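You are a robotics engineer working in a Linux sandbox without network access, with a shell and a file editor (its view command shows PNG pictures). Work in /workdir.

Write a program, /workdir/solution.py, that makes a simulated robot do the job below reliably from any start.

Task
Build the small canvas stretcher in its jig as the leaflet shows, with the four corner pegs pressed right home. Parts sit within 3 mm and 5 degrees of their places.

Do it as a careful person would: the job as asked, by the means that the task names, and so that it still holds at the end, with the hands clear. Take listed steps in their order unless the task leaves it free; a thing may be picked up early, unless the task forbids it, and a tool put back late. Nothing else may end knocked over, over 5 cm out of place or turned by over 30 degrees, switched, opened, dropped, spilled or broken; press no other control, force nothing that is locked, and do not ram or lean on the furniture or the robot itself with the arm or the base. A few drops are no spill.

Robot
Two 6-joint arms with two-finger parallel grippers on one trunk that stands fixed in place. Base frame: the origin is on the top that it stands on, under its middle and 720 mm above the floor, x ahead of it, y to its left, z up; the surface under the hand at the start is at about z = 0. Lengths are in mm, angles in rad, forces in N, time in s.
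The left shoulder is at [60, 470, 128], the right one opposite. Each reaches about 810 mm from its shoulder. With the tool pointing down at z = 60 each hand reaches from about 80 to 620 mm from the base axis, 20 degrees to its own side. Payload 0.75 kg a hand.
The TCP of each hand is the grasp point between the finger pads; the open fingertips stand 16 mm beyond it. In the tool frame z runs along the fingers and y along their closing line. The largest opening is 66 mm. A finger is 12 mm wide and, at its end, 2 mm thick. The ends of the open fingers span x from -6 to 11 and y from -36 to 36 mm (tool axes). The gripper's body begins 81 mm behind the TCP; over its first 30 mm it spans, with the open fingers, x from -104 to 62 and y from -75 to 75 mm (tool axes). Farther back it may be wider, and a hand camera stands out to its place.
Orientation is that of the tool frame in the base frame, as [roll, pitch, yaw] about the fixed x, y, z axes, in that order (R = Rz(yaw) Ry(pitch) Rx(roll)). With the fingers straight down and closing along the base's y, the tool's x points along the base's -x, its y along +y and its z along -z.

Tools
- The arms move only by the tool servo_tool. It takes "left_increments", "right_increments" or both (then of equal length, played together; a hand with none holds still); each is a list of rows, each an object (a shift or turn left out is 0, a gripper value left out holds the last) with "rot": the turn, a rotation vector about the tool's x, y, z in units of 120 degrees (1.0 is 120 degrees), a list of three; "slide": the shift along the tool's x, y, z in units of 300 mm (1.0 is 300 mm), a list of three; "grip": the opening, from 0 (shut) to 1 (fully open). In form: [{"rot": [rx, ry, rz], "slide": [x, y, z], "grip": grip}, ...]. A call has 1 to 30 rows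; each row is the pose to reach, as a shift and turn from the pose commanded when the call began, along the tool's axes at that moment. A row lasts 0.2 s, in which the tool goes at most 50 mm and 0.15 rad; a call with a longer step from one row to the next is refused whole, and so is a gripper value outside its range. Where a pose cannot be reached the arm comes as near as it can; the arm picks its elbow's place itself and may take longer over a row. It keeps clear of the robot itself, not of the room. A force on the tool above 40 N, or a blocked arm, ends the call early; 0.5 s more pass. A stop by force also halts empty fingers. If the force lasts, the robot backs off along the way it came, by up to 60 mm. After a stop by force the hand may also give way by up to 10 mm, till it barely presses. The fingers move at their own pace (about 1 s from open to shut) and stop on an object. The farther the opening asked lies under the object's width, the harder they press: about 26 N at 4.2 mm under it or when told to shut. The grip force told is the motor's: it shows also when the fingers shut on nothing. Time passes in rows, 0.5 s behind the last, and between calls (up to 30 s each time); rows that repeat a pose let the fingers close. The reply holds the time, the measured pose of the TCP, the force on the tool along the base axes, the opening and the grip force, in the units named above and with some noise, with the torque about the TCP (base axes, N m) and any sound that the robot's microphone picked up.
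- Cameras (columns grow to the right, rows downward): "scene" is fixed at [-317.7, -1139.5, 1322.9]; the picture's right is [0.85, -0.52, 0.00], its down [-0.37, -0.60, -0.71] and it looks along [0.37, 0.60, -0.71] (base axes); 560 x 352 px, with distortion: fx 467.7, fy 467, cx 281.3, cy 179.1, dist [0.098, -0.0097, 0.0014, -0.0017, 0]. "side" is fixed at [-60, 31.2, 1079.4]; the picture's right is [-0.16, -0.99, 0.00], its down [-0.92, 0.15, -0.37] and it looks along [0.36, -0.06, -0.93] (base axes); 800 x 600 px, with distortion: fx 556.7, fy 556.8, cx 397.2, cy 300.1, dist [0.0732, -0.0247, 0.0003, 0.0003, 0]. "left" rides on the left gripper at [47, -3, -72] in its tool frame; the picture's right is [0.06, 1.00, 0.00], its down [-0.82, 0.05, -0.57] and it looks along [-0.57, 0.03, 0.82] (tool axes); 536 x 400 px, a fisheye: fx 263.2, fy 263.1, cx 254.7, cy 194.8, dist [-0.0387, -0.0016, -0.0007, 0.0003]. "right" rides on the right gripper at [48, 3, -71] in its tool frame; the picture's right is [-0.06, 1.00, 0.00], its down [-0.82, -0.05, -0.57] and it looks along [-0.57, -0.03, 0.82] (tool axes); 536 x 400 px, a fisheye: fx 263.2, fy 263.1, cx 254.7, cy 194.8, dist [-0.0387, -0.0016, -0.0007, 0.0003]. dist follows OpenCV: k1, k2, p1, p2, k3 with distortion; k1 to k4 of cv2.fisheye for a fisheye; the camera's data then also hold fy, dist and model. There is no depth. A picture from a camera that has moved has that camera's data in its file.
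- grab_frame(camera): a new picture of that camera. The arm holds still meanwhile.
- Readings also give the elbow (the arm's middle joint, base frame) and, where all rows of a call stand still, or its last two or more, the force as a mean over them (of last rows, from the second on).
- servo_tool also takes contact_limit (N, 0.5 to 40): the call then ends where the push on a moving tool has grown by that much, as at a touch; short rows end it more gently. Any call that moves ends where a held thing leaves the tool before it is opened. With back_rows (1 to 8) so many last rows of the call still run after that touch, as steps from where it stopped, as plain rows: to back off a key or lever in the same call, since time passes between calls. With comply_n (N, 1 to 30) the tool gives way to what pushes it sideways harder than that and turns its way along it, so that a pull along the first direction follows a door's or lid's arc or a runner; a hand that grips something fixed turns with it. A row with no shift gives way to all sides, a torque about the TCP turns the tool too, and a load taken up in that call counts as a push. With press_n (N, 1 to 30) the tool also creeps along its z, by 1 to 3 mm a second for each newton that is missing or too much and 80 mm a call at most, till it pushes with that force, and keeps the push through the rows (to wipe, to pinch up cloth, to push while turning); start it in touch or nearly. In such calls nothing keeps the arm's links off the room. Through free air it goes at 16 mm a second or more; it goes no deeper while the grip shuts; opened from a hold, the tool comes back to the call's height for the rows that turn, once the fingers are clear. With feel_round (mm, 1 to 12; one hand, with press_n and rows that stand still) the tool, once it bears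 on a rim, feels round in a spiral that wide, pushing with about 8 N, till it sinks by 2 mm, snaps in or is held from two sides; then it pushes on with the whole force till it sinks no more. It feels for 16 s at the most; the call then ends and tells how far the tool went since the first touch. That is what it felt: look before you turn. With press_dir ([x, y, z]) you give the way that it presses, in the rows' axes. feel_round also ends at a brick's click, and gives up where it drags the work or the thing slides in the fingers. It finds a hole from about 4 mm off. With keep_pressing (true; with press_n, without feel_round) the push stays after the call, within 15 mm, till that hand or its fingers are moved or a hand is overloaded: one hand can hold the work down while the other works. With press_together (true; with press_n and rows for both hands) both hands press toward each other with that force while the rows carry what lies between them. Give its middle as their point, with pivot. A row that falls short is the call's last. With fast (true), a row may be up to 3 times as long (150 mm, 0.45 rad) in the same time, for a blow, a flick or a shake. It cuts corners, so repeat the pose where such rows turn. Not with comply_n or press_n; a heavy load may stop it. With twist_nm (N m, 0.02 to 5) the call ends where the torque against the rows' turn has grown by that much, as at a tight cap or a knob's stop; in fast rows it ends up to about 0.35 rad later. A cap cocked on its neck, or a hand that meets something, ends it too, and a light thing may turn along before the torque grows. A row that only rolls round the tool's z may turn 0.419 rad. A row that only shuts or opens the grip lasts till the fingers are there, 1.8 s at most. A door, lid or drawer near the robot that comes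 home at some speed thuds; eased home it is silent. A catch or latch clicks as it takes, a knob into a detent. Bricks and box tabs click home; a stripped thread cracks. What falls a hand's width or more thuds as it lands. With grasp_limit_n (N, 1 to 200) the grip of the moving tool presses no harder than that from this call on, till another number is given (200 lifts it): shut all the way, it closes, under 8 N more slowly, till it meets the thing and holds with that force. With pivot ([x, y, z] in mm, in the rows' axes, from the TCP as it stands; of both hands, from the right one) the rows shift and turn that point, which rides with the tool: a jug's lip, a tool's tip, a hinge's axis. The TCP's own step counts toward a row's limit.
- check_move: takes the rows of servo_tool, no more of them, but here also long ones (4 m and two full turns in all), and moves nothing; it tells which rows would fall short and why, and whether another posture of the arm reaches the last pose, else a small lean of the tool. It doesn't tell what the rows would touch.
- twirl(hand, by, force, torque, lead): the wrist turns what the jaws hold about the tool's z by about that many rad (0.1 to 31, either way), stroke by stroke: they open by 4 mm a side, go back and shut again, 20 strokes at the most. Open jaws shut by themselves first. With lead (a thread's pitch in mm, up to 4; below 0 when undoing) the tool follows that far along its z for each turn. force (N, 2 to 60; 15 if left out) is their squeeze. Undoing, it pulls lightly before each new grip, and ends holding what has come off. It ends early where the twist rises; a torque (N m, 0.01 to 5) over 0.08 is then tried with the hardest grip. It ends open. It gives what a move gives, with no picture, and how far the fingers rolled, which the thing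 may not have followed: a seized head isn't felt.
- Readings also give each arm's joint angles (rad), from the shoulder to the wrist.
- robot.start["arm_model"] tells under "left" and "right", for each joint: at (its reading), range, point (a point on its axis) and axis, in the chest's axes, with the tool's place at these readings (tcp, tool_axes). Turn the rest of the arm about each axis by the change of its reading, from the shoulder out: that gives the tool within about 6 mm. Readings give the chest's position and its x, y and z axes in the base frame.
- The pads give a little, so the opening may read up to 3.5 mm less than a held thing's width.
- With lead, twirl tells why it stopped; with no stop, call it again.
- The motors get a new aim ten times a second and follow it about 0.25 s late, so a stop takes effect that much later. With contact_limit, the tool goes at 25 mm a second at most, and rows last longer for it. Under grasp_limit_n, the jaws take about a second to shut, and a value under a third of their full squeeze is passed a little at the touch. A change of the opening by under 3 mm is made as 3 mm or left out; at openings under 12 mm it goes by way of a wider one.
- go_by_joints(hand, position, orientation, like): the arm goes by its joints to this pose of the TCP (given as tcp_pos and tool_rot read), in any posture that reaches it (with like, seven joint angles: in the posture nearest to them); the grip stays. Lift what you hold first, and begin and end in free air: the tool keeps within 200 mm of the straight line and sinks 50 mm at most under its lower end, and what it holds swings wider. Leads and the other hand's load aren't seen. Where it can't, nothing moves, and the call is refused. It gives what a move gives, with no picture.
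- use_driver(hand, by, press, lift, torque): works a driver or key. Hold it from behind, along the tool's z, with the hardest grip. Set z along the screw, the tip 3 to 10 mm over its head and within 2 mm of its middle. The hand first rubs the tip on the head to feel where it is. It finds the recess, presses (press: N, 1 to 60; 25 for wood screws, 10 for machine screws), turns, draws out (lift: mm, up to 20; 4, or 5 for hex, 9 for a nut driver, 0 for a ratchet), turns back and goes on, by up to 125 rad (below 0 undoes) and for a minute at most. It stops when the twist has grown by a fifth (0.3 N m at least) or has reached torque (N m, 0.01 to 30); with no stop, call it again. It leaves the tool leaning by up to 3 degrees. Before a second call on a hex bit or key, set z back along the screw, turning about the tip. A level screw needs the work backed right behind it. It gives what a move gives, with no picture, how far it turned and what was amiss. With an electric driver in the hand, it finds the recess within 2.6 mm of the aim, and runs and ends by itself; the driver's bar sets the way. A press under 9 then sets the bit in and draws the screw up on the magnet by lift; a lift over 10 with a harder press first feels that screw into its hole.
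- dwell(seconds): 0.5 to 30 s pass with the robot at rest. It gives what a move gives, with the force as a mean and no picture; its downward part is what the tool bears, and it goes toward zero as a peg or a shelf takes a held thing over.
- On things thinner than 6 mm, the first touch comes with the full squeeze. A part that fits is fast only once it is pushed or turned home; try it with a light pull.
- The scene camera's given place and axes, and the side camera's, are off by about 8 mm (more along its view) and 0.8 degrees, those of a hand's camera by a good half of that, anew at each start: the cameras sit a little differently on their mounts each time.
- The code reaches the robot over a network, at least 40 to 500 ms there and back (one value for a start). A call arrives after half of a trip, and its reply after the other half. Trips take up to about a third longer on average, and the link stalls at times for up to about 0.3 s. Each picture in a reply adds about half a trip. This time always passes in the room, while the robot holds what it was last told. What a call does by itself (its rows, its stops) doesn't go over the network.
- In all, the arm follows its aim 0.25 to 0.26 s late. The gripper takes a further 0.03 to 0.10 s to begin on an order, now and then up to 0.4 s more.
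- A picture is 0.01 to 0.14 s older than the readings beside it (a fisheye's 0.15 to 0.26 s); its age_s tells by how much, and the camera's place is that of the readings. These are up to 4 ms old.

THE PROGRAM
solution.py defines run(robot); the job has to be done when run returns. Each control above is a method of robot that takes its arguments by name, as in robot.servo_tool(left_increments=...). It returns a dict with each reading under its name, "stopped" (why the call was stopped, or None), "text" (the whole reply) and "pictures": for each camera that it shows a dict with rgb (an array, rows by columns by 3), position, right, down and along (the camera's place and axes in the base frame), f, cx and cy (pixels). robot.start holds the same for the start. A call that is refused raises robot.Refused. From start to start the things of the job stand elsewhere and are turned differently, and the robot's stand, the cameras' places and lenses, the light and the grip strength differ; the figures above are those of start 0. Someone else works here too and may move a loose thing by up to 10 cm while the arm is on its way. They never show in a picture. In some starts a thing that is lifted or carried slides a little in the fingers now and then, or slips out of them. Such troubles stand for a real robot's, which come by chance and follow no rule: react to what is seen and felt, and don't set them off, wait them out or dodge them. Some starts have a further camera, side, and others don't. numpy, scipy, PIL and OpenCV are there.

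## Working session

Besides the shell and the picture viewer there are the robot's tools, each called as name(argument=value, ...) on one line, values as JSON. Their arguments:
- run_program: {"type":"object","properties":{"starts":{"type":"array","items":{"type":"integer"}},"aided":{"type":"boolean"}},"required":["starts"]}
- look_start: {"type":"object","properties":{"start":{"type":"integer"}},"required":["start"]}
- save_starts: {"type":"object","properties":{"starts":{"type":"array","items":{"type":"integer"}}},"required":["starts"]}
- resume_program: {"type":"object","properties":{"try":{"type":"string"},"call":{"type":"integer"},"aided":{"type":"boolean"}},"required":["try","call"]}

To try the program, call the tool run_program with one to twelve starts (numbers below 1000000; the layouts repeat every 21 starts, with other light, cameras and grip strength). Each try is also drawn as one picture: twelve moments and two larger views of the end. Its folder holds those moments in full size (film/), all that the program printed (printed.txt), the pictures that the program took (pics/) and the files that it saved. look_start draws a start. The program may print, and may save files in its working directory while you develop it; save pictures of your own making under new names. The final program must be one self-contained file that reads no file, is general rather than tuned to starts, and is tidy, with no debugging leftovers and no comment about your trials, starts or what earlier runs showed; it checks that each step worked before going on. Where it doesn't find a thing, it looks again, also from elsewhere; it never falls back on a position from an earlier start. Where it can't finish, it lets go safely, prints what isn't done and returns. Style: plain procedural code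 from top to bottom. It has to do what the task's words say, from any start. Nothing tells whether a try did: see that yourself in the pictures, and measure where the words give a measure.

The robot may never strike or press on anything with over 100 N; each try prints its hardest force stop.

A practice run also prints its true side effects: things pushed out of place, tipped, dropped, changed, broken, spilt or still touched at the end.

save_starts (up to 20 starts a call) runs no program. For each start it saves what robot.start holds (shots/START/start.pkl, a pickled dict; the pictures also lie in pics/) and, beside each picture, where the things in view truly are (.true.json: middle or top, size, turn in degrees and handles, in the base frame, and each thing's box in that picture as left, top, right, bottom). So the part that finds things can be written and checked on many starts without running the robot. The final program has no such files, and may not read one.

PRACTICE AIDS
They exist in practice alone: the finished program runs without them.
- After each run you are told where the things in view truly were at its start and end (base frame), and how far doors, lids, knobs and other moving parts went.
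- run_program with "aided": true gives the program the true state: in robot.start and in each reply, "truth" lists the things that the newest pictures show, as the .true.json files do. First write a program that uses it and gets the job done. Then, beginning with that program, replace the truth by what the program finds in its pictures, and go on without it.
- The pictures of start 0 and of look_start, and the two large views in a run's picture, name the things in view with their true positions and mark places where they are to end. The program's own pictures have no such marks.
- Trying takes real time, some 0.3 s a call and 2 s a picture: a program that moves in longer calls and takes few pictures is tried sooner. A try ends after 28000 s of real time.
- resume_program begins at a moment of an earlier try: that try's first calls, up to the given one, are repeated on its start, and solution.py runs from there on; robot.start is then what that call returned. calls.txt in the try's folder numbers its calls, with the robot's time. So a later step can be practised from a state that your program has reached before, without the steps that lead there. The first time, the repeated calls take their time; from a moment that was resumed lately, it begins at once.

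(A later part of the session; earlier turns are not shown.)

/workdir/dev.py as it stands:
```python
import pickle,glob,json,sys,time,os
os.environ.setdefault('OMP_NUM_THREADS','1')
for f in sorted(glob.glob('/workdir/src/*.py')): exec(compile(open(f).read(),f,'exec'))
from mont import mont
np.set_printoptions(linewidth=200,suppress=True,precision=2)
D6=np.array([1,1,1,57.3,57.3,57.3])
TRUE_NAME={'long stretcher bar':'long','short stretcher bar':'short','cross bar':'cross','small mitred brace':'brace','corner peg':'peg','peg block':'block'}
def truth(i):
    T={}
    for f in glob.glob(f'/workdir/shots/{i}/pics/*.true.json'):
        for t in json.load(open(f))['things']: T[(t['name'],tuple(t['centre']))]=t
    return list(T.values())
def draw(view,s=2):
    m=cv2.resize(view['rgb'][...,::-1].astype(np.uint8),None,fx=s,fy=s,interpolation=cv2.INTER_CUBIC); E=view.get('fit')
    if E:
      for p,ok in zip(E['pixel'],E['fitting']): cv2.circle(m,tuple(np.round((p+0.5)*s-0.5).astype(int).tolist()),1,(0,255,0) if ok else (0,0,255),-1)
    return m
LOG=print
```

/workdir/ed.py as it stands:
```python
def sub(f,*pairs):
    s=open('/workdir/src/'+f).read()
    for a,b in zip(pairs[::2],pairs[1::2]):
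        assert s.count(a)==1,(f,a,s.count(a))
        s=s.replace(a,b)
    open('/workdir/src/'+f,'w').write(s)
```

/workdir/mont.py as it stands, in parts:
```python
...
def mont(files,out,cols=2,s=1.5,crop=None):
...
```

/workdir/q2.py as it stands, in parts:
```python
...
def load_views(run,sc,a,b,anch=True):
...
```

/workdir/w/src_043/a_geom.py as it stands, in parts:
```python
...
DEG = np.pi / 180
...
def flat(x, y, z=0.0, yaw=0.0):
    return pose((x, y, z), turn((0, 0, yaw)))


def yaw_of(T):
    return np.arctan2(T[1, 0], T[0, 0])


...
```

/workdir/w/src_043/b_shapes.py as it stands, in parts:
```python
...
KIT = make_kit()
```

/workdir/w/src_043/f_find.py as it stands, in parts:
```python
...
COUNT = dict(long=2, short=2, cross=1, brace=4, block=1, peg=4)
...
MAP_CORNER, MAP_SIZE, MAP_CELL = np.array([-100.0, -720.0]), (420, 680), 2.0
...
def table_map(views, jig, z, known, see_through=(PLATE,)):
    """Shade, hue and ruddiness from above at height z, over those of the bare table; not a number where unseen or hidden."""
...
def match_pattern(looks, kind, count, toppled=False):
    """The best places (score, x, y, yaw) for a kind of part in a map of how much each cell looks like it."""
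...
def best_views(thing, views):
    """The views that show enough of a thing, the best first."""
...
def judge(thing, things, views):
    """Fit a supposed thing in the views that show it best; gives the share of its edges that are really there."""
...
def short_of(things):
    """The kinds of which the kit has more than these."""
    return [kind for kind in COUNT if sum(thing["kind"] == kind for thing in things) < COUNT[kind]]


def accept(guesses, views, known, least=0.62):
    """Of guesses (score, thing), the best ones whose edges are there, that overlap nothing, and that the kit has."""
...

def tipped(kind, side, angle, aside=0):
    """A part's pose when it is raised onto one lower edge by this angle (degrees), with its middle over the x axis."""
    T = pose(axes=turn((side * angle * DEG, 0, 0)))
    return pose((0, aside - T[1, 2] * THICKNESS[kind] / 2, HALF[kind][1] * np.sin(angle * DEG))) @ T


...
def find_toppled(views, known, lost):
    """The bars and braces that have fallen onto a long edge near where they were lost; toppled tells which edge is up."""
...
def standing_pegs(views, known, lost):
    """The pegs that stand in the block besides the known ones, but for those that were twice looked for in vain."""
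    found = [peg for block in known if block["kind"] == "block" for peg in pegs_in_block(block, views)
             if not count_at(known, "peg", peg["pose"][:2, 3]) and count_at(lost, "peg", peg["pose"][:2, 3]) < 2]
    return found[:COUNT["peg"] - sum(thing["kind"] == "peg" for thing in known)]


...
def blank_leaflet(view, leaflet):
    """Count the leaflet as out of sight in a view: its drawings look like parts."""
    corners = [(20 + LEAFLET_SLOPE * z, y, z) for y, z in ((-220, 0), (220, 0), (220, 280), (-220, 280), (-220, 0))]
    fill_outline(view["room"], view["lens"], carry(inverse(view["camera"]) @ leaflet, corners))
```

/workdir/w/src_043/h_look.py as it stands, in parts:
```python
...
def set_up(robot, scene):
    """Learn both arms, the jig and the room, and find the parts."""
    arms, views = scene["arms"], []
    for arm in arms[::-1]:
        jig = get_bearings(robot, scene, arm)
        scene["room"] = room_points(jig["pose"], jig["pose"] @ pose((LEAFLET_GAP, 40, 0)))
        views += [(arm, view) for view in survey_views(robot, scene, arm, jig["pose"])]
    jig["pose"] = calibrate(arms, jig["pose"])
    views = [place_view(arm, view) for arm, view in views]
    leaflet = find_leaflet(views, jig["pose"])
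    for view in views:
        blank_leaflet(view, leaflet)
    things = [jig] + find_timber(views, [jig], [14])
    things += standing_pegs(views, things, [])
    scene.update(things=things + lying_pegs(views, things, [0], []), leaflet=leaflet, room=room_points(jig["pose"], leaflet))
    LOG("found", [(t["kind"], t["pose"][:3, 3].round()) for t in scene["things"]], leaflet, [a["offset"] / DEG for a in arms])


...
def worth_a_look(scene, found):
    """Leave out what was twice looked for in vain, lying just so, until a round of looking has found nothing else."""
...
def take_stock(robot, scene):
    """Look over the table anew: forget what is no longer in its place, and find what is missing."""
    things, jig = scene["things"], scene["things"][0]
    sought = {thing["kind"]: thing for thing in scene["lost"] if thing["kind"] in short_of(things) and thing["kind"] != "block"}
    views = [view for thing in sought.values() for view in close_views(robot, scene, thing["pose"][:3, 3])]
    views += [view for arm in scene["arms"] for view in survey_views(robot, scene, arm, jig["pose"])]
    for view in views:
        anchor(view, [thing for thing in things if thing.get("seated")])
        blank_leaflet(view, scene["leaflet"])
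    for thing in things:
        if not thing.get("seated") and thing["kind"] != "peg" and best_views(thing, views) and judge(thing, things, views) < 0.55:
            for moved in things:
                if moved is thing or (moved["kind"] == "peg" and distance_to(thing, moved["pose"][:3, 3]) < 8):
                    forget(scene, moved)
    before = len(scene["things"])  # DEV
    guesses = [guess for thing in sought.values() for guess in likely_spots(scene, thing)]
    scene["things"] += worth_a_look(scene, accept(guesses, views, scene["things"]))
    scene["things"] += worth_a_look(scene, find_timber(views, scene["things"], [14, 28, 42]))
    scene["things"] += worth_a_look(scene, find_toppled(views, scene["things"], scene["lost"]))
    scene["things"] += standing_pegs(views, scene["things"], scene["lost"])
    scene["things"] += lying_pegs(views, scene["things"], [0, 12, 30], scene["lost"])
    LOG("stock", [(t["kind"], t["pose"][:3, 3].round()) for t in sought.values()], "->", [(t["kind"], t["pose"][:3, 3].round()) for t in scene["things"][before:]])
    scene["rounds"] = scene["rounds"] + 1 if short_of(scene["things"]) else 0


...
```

View /workdir/runs/043_start123/film.png

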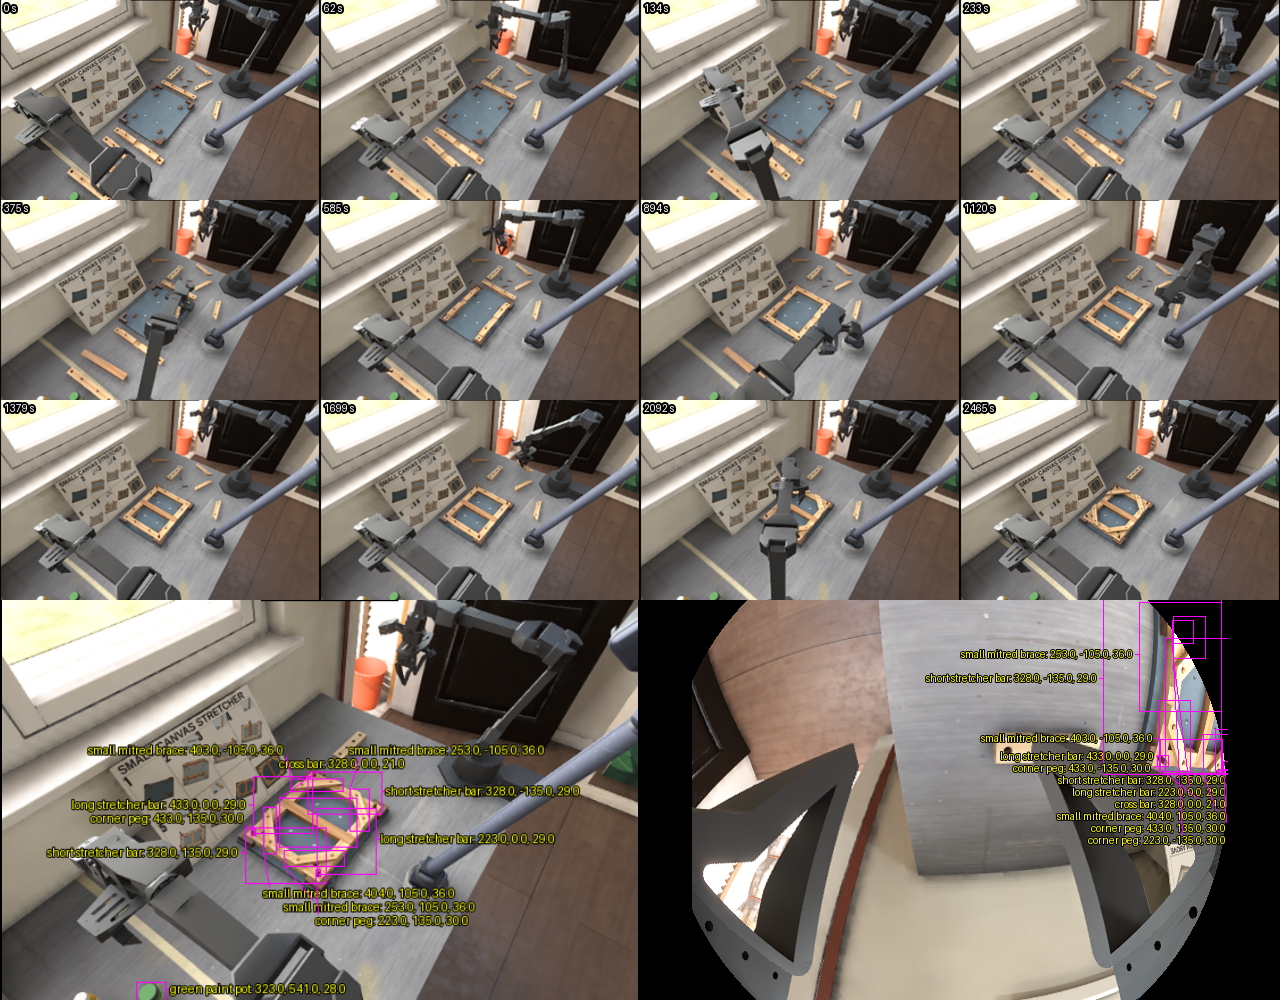

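```bash
cd /workdir && ls runs/043_start123/*.pkl | tr '\n' ' '; cat > r5.py <<'E'
from q2 import *
dev.LOG=lambda *a,view=None: None
run='043_start123'
_,s=pickle.load(open(f'runs/{run}/s174.pkl','rb'))
ims=[];vs=[]
for a,b in ((26,74),(75,106),(107,140),(141,174)):
    V=load_views(run,s,a,b)
    for v in V: blank_leaflet(v,s['leaflet'])
    M=table_map(V,s['things'][0]['pose'],14,s['things'][:1])
    wood=np.clip(M[...,0]+0.5*M[...,1],-0.1,1)
    print(len(V),[np.round(x,2) for x in match_pattern(wood,'brace',7)])
    for w in (M[...,0],M[...,1],):
        w=np.nan_to_num(w,nan=-1)[20:220,150:400][::-1,::-1]
        ims.append(cv2.resize(np.dstack([np.uint8(np.clip(w*110+100,0,255))]*3),None,fx=1.5,fy=1.5))
    t=dict(kind='brace',pose=flat(76,-212,0,-75*DEG))
    vs+= [np.uint8(v['rgb']) for v in best_views(t,V)[:2]]
mont(ims,'w/m.png',4,1)
mont(vs,'w/m2.png',4,0.75)
E
python3 r5.py
```

```text
runs/043_start123/s1028.pkl runs/043_start123/s1066.pkl runs/043_start123/s1104.pkl runs/043_start123/s1142.pkl runs/043_start123/s1180.pkl runs/043_start123/s1219.pkl runs/043_start123/s174.pkl runs/043_start123/s208.pkl runs/043_start123/s242.pkl runs/043_start123/s256.pkl runs/043_start123/s301.pkl runs/043_start123/s335.pkl runs/043_start123/s374.pkl runs/043_start123/s387.pkl runs/043_start123/s430.pkl runs/043_start123/s444.pkl runs/043_start123/s487.pkl runs/043_start123/s524.pkl runs/043_start123/s560.pkl runs/043_start123/s604.pkl runs/043_start123/s636.pkl runs/043_start123/s680.pkl runs/043_start123/s714.pkl runs/043_start123/s757.pkl runs/043_start123/s789.pkl runs/043_start123/s834.pkl runs/043_start123/s873.pkl runs/043_start123/s908.pkl runs/043_start123/s931.pkl runs/043_start123/s935.pkl runs/043_start123/s955.pkl runs/043_start123/s991.pkl 15 [array([   1.06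,  300.  , -478.  ,    5.97]), array([   0.97,  236.  , -348.  ,    4.35]), array([   0.92,  594.  , -390.  ,    0.58]), array([  0.39, 220.  , 308.  ,   3.14]), array([  0.38, 396.  , 290.  ,   2.93]), array([  0.38, 386.  , 212.  ,   0.05]), array([  0.37, 212.  , 222.  ,   3.19])]
10 [array([   1.07,  302.  , -478.  ,    5.97]), array([   1.  ,  236.  , -348.  ,    4.35]), array([   0.93,  596.  , -390.  ,    0.52]), array([  0.39, 388.  , 212.  ,   0.05]), array([  0.37, 396.  , 290.  ,   6.07]), array([  0.36, 212.  , 216.  ,   2.98]), array([   0.36,  396.  , -214.  ,    6.13])]
10 [array([   0.82,  596.  , -388.  ,    0.58]), array([   0.7 ,  300.  , -478.  ,    5.97]), array([  0.41, 222.  , 308.  ,   0.  ]), array([  0.39, 220.  , 216.  ,   2.98]), array([   0.39,  244.  , -320.  ,    4.29]), array([  0.39, 388.  , 212.  ,   0.05]), array([  0.38, 394.  , 284.  ,   3.14])]
10 [array([   1.09,  596.  , -390.  ,    0.58]), array([   1.06,  300.  , -478.  ,    5.97]), array([   1. ,  234. , -348. ,    4.4]), array([  0.42, 394.  , 288.  ,   3.09]), array([  0.37, 220.  , 304.  ,   6.07]), array([   0.35,  340.  , -216.  ,    3.25]), array([  0.31, 302.  , 374.  ,   0.1 ])]
```

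View /workdir/w/m.png

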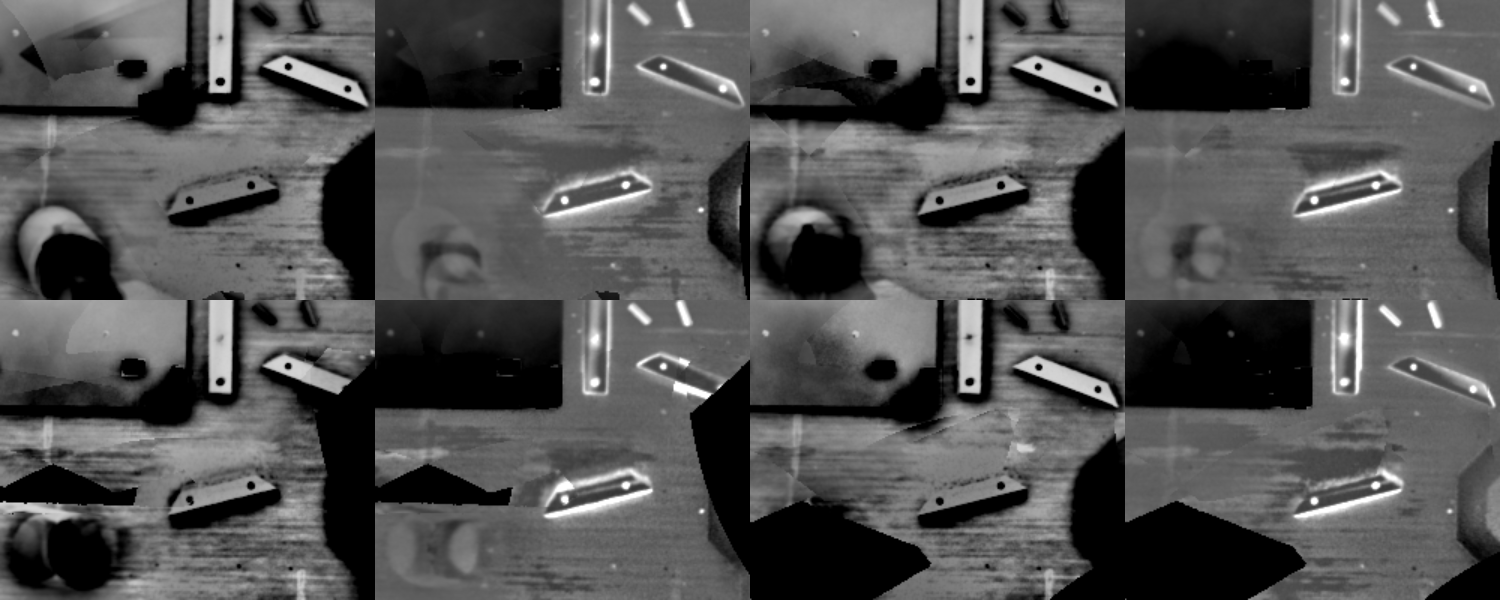

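View /workdir/w/m2.png

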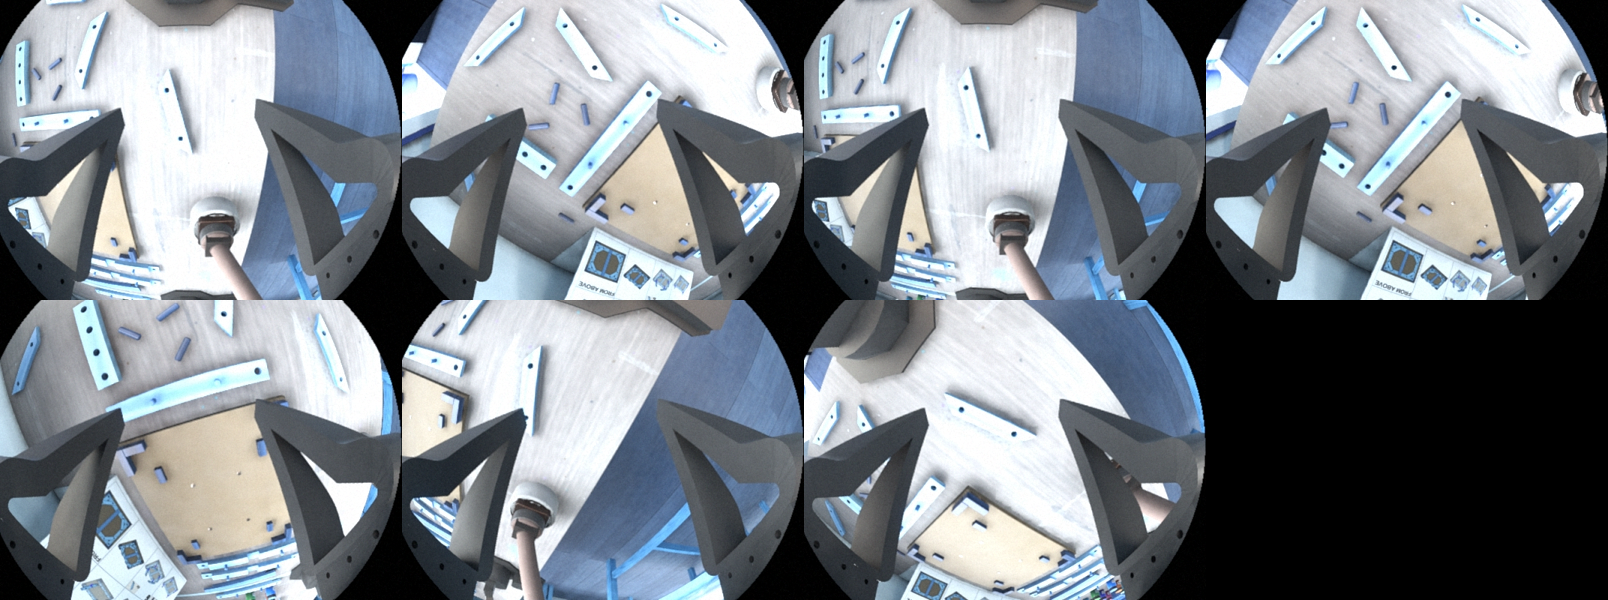

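```bash
cd /workdir && cat src/a_geom.py src/b_shapes.py; sed -n 110,177p src/e_fit.py; cat dev.py | head -40
```

```text
"""Builds the canvas stretcher in its jig: long bars, short bars, cross bar, corner pegs and braces, in that order.

Shapes of the kit are fitted to the pictures of the hand cameras. That finds the jig and the parts, puts right what the
joints read, and shows after each step whether it has worked. Lengths are in mm, angles in rad unless told otherwise.
"""
import contextlib
import itertools
import re

import cv2
import numpy as np
from scipy.linalg import block_diag
from scipy.optimize import least_squares, linprog
from scipy.spatial import cKDTree
from scipy.spatial.transform import Rotation

HANDS = ("left", "right")
UP = np.array([0.0, 0.0, 1.0])
DEG = np.pi / 180


# ---------------------------------------------------------------- poses (4 x 4, mm)

def pose(place=(0, 0, 0), axes=None):
    T = np.eye(4)
    T[:3, 3] = place
    if axes is not None:
        T[:3, :3] = axes
    return T


def turn(vector):
    return cv2.Rodrigues(np.array(vector, float))[0]


def turn_of(axes):
    return Rotation.from_matrix(axes).as_rotvec()


def flat(x, y, z=0.0, yaw=0.0):
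    return pose((x, y, z), turn((0, 0, yaw)))


def yaw_of(T):
    return np.arctan2(T[1, 0], T[0, 0])


def inverse(T):
    return pose(-T[:3, :3].T @ T[:3, 3], T[:3, :3].T)


def carry(T, points):
    return np.asarray(points, float) @ T[:3, :3].T + T[:3, 3]


def nudge(step):
    return pose(step[:3], turn(step[3:]))


def step_of(T):
    return np.r_[T[:3, 3], turn_of(T[:3, :3])]


def unit(v):
    return v / np.maximum(np.linalg.norm(v, axis=-1, keepdims=True), 1e-9)


# ---------------------------------------------------------------- shapes of the kit and the fingers

TABLE, PLATE, WOOD, WALNUT, BORE, CHERRY, PEG = range(7)
# Rough shade and hue (log of brightness, log of red over blue) of each paint on an upward and on a sideways face.
TINT = np.array([[(0, 0), (0, 0)], [(0, -0.6), (-1.0, -0.4)], [(1.1, 1.0), (0.2, 1.4)], [(-0.3, 0.9), (-1.3, 1.0)],
                 [(-0.6, 1.1), (-0.6, 1.1)], [(0.6, 1.4), (-0.2, 1.7)], [(-0.4, 0.9), (-0.4, 0.9)]])


def box(x0, x1, y0, y1, z0, z1, paint):
    (x0, x1), (y0, y1) = sorted((x0, x1)), sorted((y0, y1))
    return [(x0, y0), (x1, y0), (x1, y1), (x0, y1)], z0, z1, paint


def make_shape(prisms=(), rods=(), bores=()):
    """Upright prisms, upright rods (x, y, radius, z0, z1, paint) and the mouths of bores (x, y, radius, z)."""
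    solids, points, tangents = [], [], []
    ring = np.arange(24) * np.pi / 12
    ring = np.c_[np.cos(ring), np.sin(ring)]
    rounds = [((x, y) + 1.004 * r * ring, z0, z1, paint) for x, y, r, z0, z1, paint in rods]
    for number, (corners, z0, z1, paint) in enumerate(list(prisms) + rounds):
        corners = np.array(corners, float)
        ahead = np.roll(corners, -1, 0)
        out = unit(ahead - corners) @ [[0, -1], [1, 0]]
        normals = np.r_[np.c_[out, 0 * out[:, 0]], [UP, -UP]]
        offsets = np.r_[(out * corners).sum(1), z1, -z0]
        faces = np.round(normals @ (310, 73, 17) + offsets * 7.3) * 8 + paint
        if number >= len(prisms):
            faces[:-2] = faces[0]
        middle = np.r_[corners.mean(0), (z0 + z1) / 2]
        radius = np.hypot(np.linalg.norm(corners - middle[:2], axis=1).max(), (z1 - z0) / 2)
        solids.append((normals, offsets, faces, paint, middle, radius))
        for a, b in zip(corners, ahead) if number < len(prisms) else ():
            for start, end in (((*a, z0), (*b, z0)), ((*a, z1), (*b, z1)), ((*a, z0), (*a, z1))):
                along = np.subtract(end, start)
                count = max(2, round(np.linalg.norm(along) / 2.5))
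                points.append(start + np.outer((np.arange(count) + 0.5) / count, along))
                tangents.append(np.tile(unit(along), (count, 1)))
    for x, y, r, z in [(x, y, r, z) for x, y, r, z0, z1, _ in rods for z in (z0, z1)] + list(bores):
        points.append(np.c_[(x, y) + r * ring, np.full(len(ring), z)])
        tangents.append(np.c_[-ring[:, 1], ring[:, 0], np.zeros(len(ring))])
    return dict(solids=solids, prisms=list(prisms) + rounds, rods=list(rods), bores=list(bores),
                points=np.concatenate(points), tangents=np.concatenate(tangents))


def make_peg(bevel=1.15):
    """A peg: a rod with both ends bevelled."""
    shape = make_shape([], [(0, 0, 5, bevel - 18, 18 - bevel, PEG)])
    normals, offsets, faces, paint, middle, radius = shape["solids"][0]
    slants = np.concatenate([unit(normals[:-2] + end) for end in (UP, -UP)])
    shape["solids"] = [(np.r_[normals, slants], np.r_[offsets[:-2], 18, 18, np.full(len(slants), (23.02 - bevel) / np.sqrt(2))],
                        np.r_[faces, np.full(len(slants), faces[0])], paint, middle, radius + 1)]
    shape["points"] = np.r_[shape["points"], shape["points"] * (1 - bevel / 5, 1 - bevel / 5, 18 / (18 - bevel))]
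    shape["tangents"] = np.tile(shape["tangents"], (2, 1))
    return shape


def make_kit():
    """The jig and the parts, each in its own axes: x along it, z up from its foot (a peg: along z, from its middle)."""
    ends, corners = (-1, 1), [(a, b) for a in (-1, 1) for b in (-1, 1)]
    jig = [box(-137.5, 137.5, -167.5, 167.5, 0, 12, PLATE)]
    for a, b in corners:
        jig += [box(a * 120.5, a * 133.7, b * 116, b * 163.7, 12, 29.5, WALNUT),
                box(a * 86, a * 120.5, b * 150.5, b * 163.7, 12, 29.5, WALNUT),
                box(a * 77.2, a * 89.4, b * 85, b * 111.7, 12, 22, WALNUT)]
    return dict(
        jig=make_shape(jig),
        long=make_shape([box(-150, 150, -15, 15, 0, 9, WOOD)] + [box(a * 15.4, a * 119.5, -15, 15, 9, 18, WOOD) for a in ends],
                        [(a * 75, 0, 3.9, 18, 34, WOOD) for a in ends], [(a * 135, 0, 5.4, 9) for a in ends]),
        short=make_shape([box(-120, 120, -15, 15, 9, 18, WOOD), box(-89.5, 89.5, -15, 15, 0, 9, WOOD)],
                         [(a * 45, 0, 3.9, 18, 34, WOOD) for a in ends], [(a * 105, 0, 5.4, 18) for a in ends]),
        cross=make_shape([box(-120, 120, -15, 15, 9, 18, CHERRY), box(-89.5, 89.5, -15, 15, 0, 9, CHERRY)]),
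        brace=make_shape([([(-75.6, -12), (75.6, -12), (51.6, 12), (-51.6, 12)], 0, 12, WOOD)], [],
                         [(a * 42.43, 0, 4.4, 12) for a in ends]),
        block=make_shape([box(-75, 75, -18, 18, 0, 18, WOOD)], [], [(x, 0, 5.6, 18) for x in (-60, -20, 20, 60)]),
        peg=make_peg())


KIT = make_kit()
    shares = {n: (own.sum(), fitting[own].sum() / max(1, own.sum()), np.r_[fitting[own & edges["crosswise"]], 1, 1].mean())
              for n in spreads for own in [counted & (body == n)]}
    return (state[0], [state[0] @ in_camera(n) for n in range(len(things))], shares,
            slopes[marks, :6].T @ (slopes[marks, :6] * weight[marks, None]))


def note_sight(arm, view, camera, jig, weight):
    """Keep what a picture of the jig says about the arm's joints."""
    spread = np.linalg.inv(weight + np.diag([1e-3] * 3 + [10] * 3)) + camera_spread(arm, view["read"], np.zeros((6, 6)))
    arm["sights"].append((view["read"], inverse(jig) @ camera, np.linalg.cholesky(np.linalg.inv(spread)).T))


def calibrate(arms, jig):
    """The joints' errors and the jig's pose that best explain all sights of it."""
    def misses(x):
        found = [x[3:] / np.tile(JOINT_ERROR, len(arms))]
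        for arm, offset in zip(arms, x[3:].reshape(-1, 6)):
            found += [scale @ step_of(inverse(flat(x[0], x[1], 0, x[2]) @ camera)
                                      @ tool_pose(arm["hand"], read + offset) @ arm["mount"])
                      for read, camera, scale in arm["sights"]]
        return np.concatenate(found)

    start = np.concatenate([[jig[0, 3], jig[1, 3], yaw_of(jig)]] + [arm["offset"] for arm in arms])
    fit = least_squares(misses, start, loss="soft_l1", f_scale=2, x_scale=np.r_[1, 1, np.full(len(start) - 2, 0.003)], ftol=1e-4)
    slopes = fit.jac[:, 3:]
    doubt = np.linalg.inv(slopes.T @ slopes)
    for number, arm in enumerate(arms):
        own = slice(6 * number, 6 * number + 6)
        arm.update(offset=fit.x[3:][own], doubt=doubt[own, own], local=np.zeros(6))
    return flat(fit.x[0], fit.x[1], 0, fit.x[2])


def seen_from_above(view, camera, channel, grid):
    """A channel of the picture at a grid of places, and where these are in plain sight."""
    pixels = to_pixels(view["lens"], carry(inverse(camera), grid))
    return sample(view[channel], pixels), sample(view["room"], pixels) > 2


def place_grid(middle, half, cell, z):
    steps = np.arange(-half, half + cell / 2, cell)
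    x, y = np.meshgrid(middle[0] + steps, middle[1] + steps, indexing="ij")
    return np.stack([x, y, np.full(x.shape, float(z))], -1)


def search_jig(view, camera):
    """The jig's pose and the camera's, from the cold plate and its warm blocks; the camera may be off by degrees."""
    spots, patterns = place_grid((0, 0), 216, 4, 0), []
    for yaw in np.arange(-15, 16, 3) * DEG:
        x, y = np.abs(spots @ about_z(yaw))[..., :2].transpose(2, 0, 1)
        blocks = ((x > 86) & (y > 116) & ((x > 120) | (y > 150))) | ((x > 77) & (x < 90) & (y > 85) & (y < 112))
        plate, near = (x < 137.5) & (y < 167.5), (x < 160) & (y < 190)
        pattern = np.where(plate, np.where(blocks & (x < 134) & (y < 164), 3, -0.3 - 0.7 * ((x > 115) | (y > 145))), near)
        patterns.append((yaw, np.float32(pattern - pattern[near].mean() * near)))
    grid, guesses = place_grid((320, 0), 420, 4, 14), []
    for tilt in [(a * DEG, b * DEG, 0) for a in range(-9, 10, 3) for b in range(-9, 10, 3) if a * a + b * b < 100]:
        tilted = pose(camera[:3, 3], turn(tilt) @ camera[:3, :3])
        hue, clear = seen_from_above(view, tilted, "hue", grid)
        hue = np.float32(np.clip(hue - np.percentile(hue[clear], 8) - 0.3, -0.2, 0.2) * clear)
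        for yaw, pattern in patterns:
            score = cv2.matchTemplate(hue, pattern, cv2.TM_CCORR)
            i, j = np.unravel_index(score.argmax(), score.shape)
            guesses.append((score[i, j], flat(*grid[i + 54, j + 54, :2], 0, yaw), tilted))
    spread = np.diag([15, 15, 15, 0.05, 0.05, 0.05]) ** 2
    for _, jig, tilted in sorted(guesses, key=lambda guess: -guess[0])[:6]:
        fitted, _, shares, weight = fit_view(view, tilted, spread, [dict(kind="jig", pose=jig)], {0: None}, (12, 12, 8, 5, 3, 2))
        if shares[0][0] > 150 and shares[0][1] > 0.72:
            return jig, fitted, weight
    return None
import pickle,glob,json,sys,time,os
os.environ.setdefault('OMP_NUM_THREADS','1')
for f in sorted(glob.glob('/workdir/src/*.py')): exec(compile(open(f).read(),f,'exec'))
from mont import mont
np.set_printoptions(linewidth=200,suppress=True,precision=2)
D6=np.array([1,1,1,57.3,57.3,57.3])
TRUE_NAME={'long stretcher bar':'long','short stretcher bar':'short','cross bar':'cross','small mitred brace':'brace','corner peg':'peg','peg block':'block'}
def truth(i):
    T={}
    for f in glob.glob(f'/workdir/shots/{i}/pics/*.true.json'):
        for t in json.load(open(f))['things']: T[(t['name'],tuple(t['centre']))]=t
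    return list(T.values())
def draw(view,s=2):
    m=cv2.resize(view['rgb'][...,::-1].astype(np.uint8),None,fx=s,fy=s,interpolation=cv2.INTER_CUBIC); E=view.get('fit')
    if E:
      for p,ok in zip(E['pixel'],E['fitting']): cv2.circle(m,tuple(np.round((p+0.5)*s-0.5).astype(int).tolist()),1,(0,255,0) if ok else (0,0,255),-1)
    return m
LOG=print
```

```bash
cd /workdir && PYTHONPATH=. python3 - <<'E'
from ed import sub
sub('f_find.py', '''def tipped(kind, side, angle, aside=0):''', '''def find_by_holes(views, known):
    """The bars and braces that give themselves away by their two holes, where the table glares as white as they do."""
    guesses, ring = [], cv2.circle(np.zeros((9, 9), np.uint8), (4, 4), 4, 1)
    for kind in [kind for kind in short_of(known) if len(KIT[kind]["bores"]) == 2]:
        x, _, _, z = KIT[kind]["bores"][1]
        shade = np.float32(table_map(views, known[0]["pose"], z, known)[..., 0])
        depth = cv2.erode(np.nan_to_num(shade, nan=-9), ring) - np.nan_to_num(shade, nan=9)
        holes = np.argwhere((depth > 0.4) & (depth == cv2.dilate(depth, np.ones((9, 9))))) * MAP_CELL + MAP_CORNER
        for a, b in itertools.combinations(holes, 2):
            if abs(np.linalg.norm(a - b) - 2 * x) < 4:
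                ways = [dict(kind=kind, pose=flat(*(a + b) / 2, 0, np.arctan2(*way[::-1]))) for way in (a - b, b - a)]
                guesses.append(max([(judge(thing, known, views), thing) for thing in ways], key=lambda guess: guess[0]))
    return accept(guesses, views, known, 0.7)


def tipped(kind, side, angle, aside=0):''')
E
cat > r6.py <<'E'
from q2 import *
import multiprocessing as mp
dev.LOG=lambda *a,view=None: None
def one(d):
    run=os.path.basename(d)
    try:
        pk=min(int(os.path.basename(f)[1:-4]) for f in glob.glob(d+'/s*.pkl'))
        _,s=pickle.load(open(f'{d}/s{pk}.pkl','rb'))
        V=load_views(run,s,0,min(pk,80),anch=False)
    except Exception as e: return run+' skip '+str(e)[:40]
    V=[v for v in V if v['camera'][2,3]>250]
    for v in V: blank_leaflet(v,s['leaflet'])
    t=time.time()
    F=find_by_holes(V,s['things'][:1]); dt=time.time()-t
    out=[]
    for f in F:
        same=[o for o in s['things'] if o['kind']==f['kind']]
        o=min(same,key=lambda o:np.linalg.norm(o['pose'][:2,3]-f['pose'][:2,3]))
        dd=np.linalg.norm(o['pose'][:2,3]-f['pose'][:2,3]); per=2*np.pi if f['kind']=='brace' else np.pi
        da=((yaw_of(o['pose'])-yaw_of(f['pose'])+per/2)%per-per/2)/DEG
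        out.append(f['kind'][0]+('' if dd<6 and abs(da)<5 else '!(%d,%d,%d|%d,%d)'%(*f['pose'][:2,3],yaw_of(f['pose'])/DEG,dd,da)))
    # with everything known and one more wanted
    old=dict(COUNT)
    for k in ('long','short','brace'): COUNT[k]+=1
    X=find_by_holes(V,s['things']); COUNT.update(old)
    return f"{run} {len(V)} {dt:.0f}s {' '.join(out)} | extra {[(x['kind'],x['pose'][:2,3].round()) for x in X]}"
ds=sorted(d for p in sys.argv[1:] for d in glob.glob('runs/'+p))
with mp.Pool(os.cpu_count()) as P:
    for r in P.imap(one,ds): print(r,flush=True)
E
nproc; timeout 570 python3 r6.py '043_*' '042_*'
```

```text
2
042_start105 16 18s l s s b b b l b | extra []
042_start106 16 18s l s s b b b b l | extra []
042_start107 15 25s l l b b b s b s | extra []
042_start108 16 23s b b b b l l s | extra []
042_start109 16 25s l s b b b b s l | extra []
042_start110 18 28s s l b!(84,-232,-109|108,-67) s l b b b | extra [('brace', array([  84., -232.]))]
042_start111 16 21s s b b b b l s l | extra []
042_start112 15 21s l l s b b b b s | extra []
042_start113 18 25s b b b s l s l b | extra []
042_start114 15 21s b b b s l s b l | extra []
042_start115 16 21s s b b b b s l l | extra []
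042_start116 16 23s l s b b b b l s | extra []
043_start117 16 23s l s b b l b s b | extra []
043_start118 15 22s s b b s l b b l | extra []
043_start119 16 24s s b b b b l l s | extra []
043_start120 15 20s l l s s b b b b | extra []
043_start121 16 27s l b b b s s l b | extra []
043_start122 15 22s s b b l b b l s | extra []
043_start123 18 27s l b!(76,-217,-75|203,-35) l b b s b s | extra [('brace', array([  77., -217.]))]
043_start124 16 23s s b b b b s l l | extra []
043_start125 16 21s b b b s s b l l | extra []
043_start126 16 20s l s b b b b l s | extra []
043_start127 16 19s s b s l b l b b | extra []
043_start128 15 17s b b b l l s b s | extra []
```

```bash
cd /workdir && PYTHONPATH=. python3 - <<'E'
from ed import sub
sub('f_find.py', '''    """The bars and braces that give themselves away by their two holes, where the table glares as white as they do."""''',
'''    """The timber that shows by its two outer holes alone, as where the table glares as white as it does."""''',
'''if len(KIT[kind]["bores"]) == 2]:
        x, _, _, z = KIT[kind]["bores"][1]''', '''if KIT[kind]["bores"]]:
        x, _, _, z = KIT[kind]["bores"][-1]''')
sub('h_look.py', '''    things += standing_pegs(views, things, [])
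''', '''    things += find_by_holes(views, things)
    things += standing_pegs(views, things, [])
''', '''    scene["things"] += worth_a_look(scene, find_toppled(''', '''    scene["things"] += worth_a_look(scene, find_by_holes(views, scene["things"]))
    scene["things"] += worth_a_look(scene, find_toppled(''')
E
sed -i "s/for k in ('long','short','brace'): COUNT/for k in ('long','short','brace','block'): COUNT/; s/f\['kind'\]\[0\]+/f['kind'][:2]+/" r6.py; grep -h "brace" runs/042_start110/log.txt | grep -E "MOVE|stock" | cut -c1-150; timeout 575 python3 r6.py '040_*' '038_*'
```

```text
111 158 stock [] -> [('brace', ([ 232., -432.,    0.])), ('peg', ([ 406., -395.,   24.]))]
682 1232 MOVE brace right [ 333.58 -335.86    0.06] [ 246.36 -104.99   30.  ] True 0 0 0.55
717 1301 MOVE brace right [ 233.62 -432.65    0.04] [245.45 105.01  30.  ] True 30 30 3.20
750 1361 MOVE brace right [ 114.93 -336.02    0.02] [ 260.   -279.66    0.  ] False 41 42 6.45
774 1413 MOVE brace right [ 256.81 -277.19  138.91] [ 540.   -359.66    0.  ] False 41 42 3.00
793 1447 MOVE brace right [ 538.43 -359.03    0.01] [ 396.36 -104.33   30.  ] True 0 0 0.87
815 1487 MOVE brace right [ 397.11 -103.58  175.91] [ 396.36 -104.33   30.  ] True 1 0 2.38
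823 1499 MOVE brace right [ 396.93 -104.22  179.76] [ 260.   -319.66    0.  ] False 0 0 3.01
841 1532 MOVE brace right [ 256.82 -321.      0.05] [ 396.36 -104.33   30.  ] True 10 10 1.29
950 1727 stock [] -> [('brace', ([  83., -228.,    0.]))]
954 1738 MOVE brace left [  83.1  -227.75    0.01] [380.   280.34   0.  ] False 42 42 4.39
986 1794 MOVE brace left [377.97 280.7   -0.05] [395.45 105.66  30.  ] True 0 0 0.86
038_start67 16 27s br br br br lo sh sh bl lo | extra []
038_start68 16 25s sh br br sh lo bl br lo br | extra []
038_start69 16 23s lo lo sh sh br br br bl br | extra []
038_start70 15 23s lo br br br br lo sh bl sh | extra []
038_start71 18 27s sh br br bl sh lo lo br br | extra []
038_start72 16 24s sh br br br lo br lo bl sh | extra []
038_start73 16 22s br br br lo br sh sh bl lo | extra []
038_start74 16 26s sh br br lo br sh bl lo br | extra []
038_start75 16 25s sh sh br br br bl lo br lo | extra []
038_start76 15 24s br br br br lo sh sh lo | extra []
038_start77 16 26s sh sh br br bl lo br br lo | extra []
038_start79 16 24s lo br br bl sh br sh lo br!(451,-466,162|2,179) | extra []
040_start100 16 23s lo br br br br bl lo sh sh | extra []
040_start101 15 26s br br bl br sh lo lo br sh | extra []
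040_start102 16 23s lo br br bl lo br br sh sh | extra []
040_start103 16 24s lo lo sh sh br br br bl br | extra []
040_start104 16 25s lo br bl br sh lo sh br br | extra []
040_start83 16 24s br bl lo sh br br lo br sh | extra []
040_start93 15 22s sh br br lo sh bl br lo br | extra []
040_start94 16 23s lo sh br br br br bl sh lo | extra []
040_start95 16 25s br br br br sh sh lo bl lo | extra []
040_start96 16 25s lo lo sh br br br bl sh br | extra []
040_start97 15 22s sh br br lo br sh br lo | extra []
040_start98 16 25s lo lo sh br br br br bl sh | extra []
```

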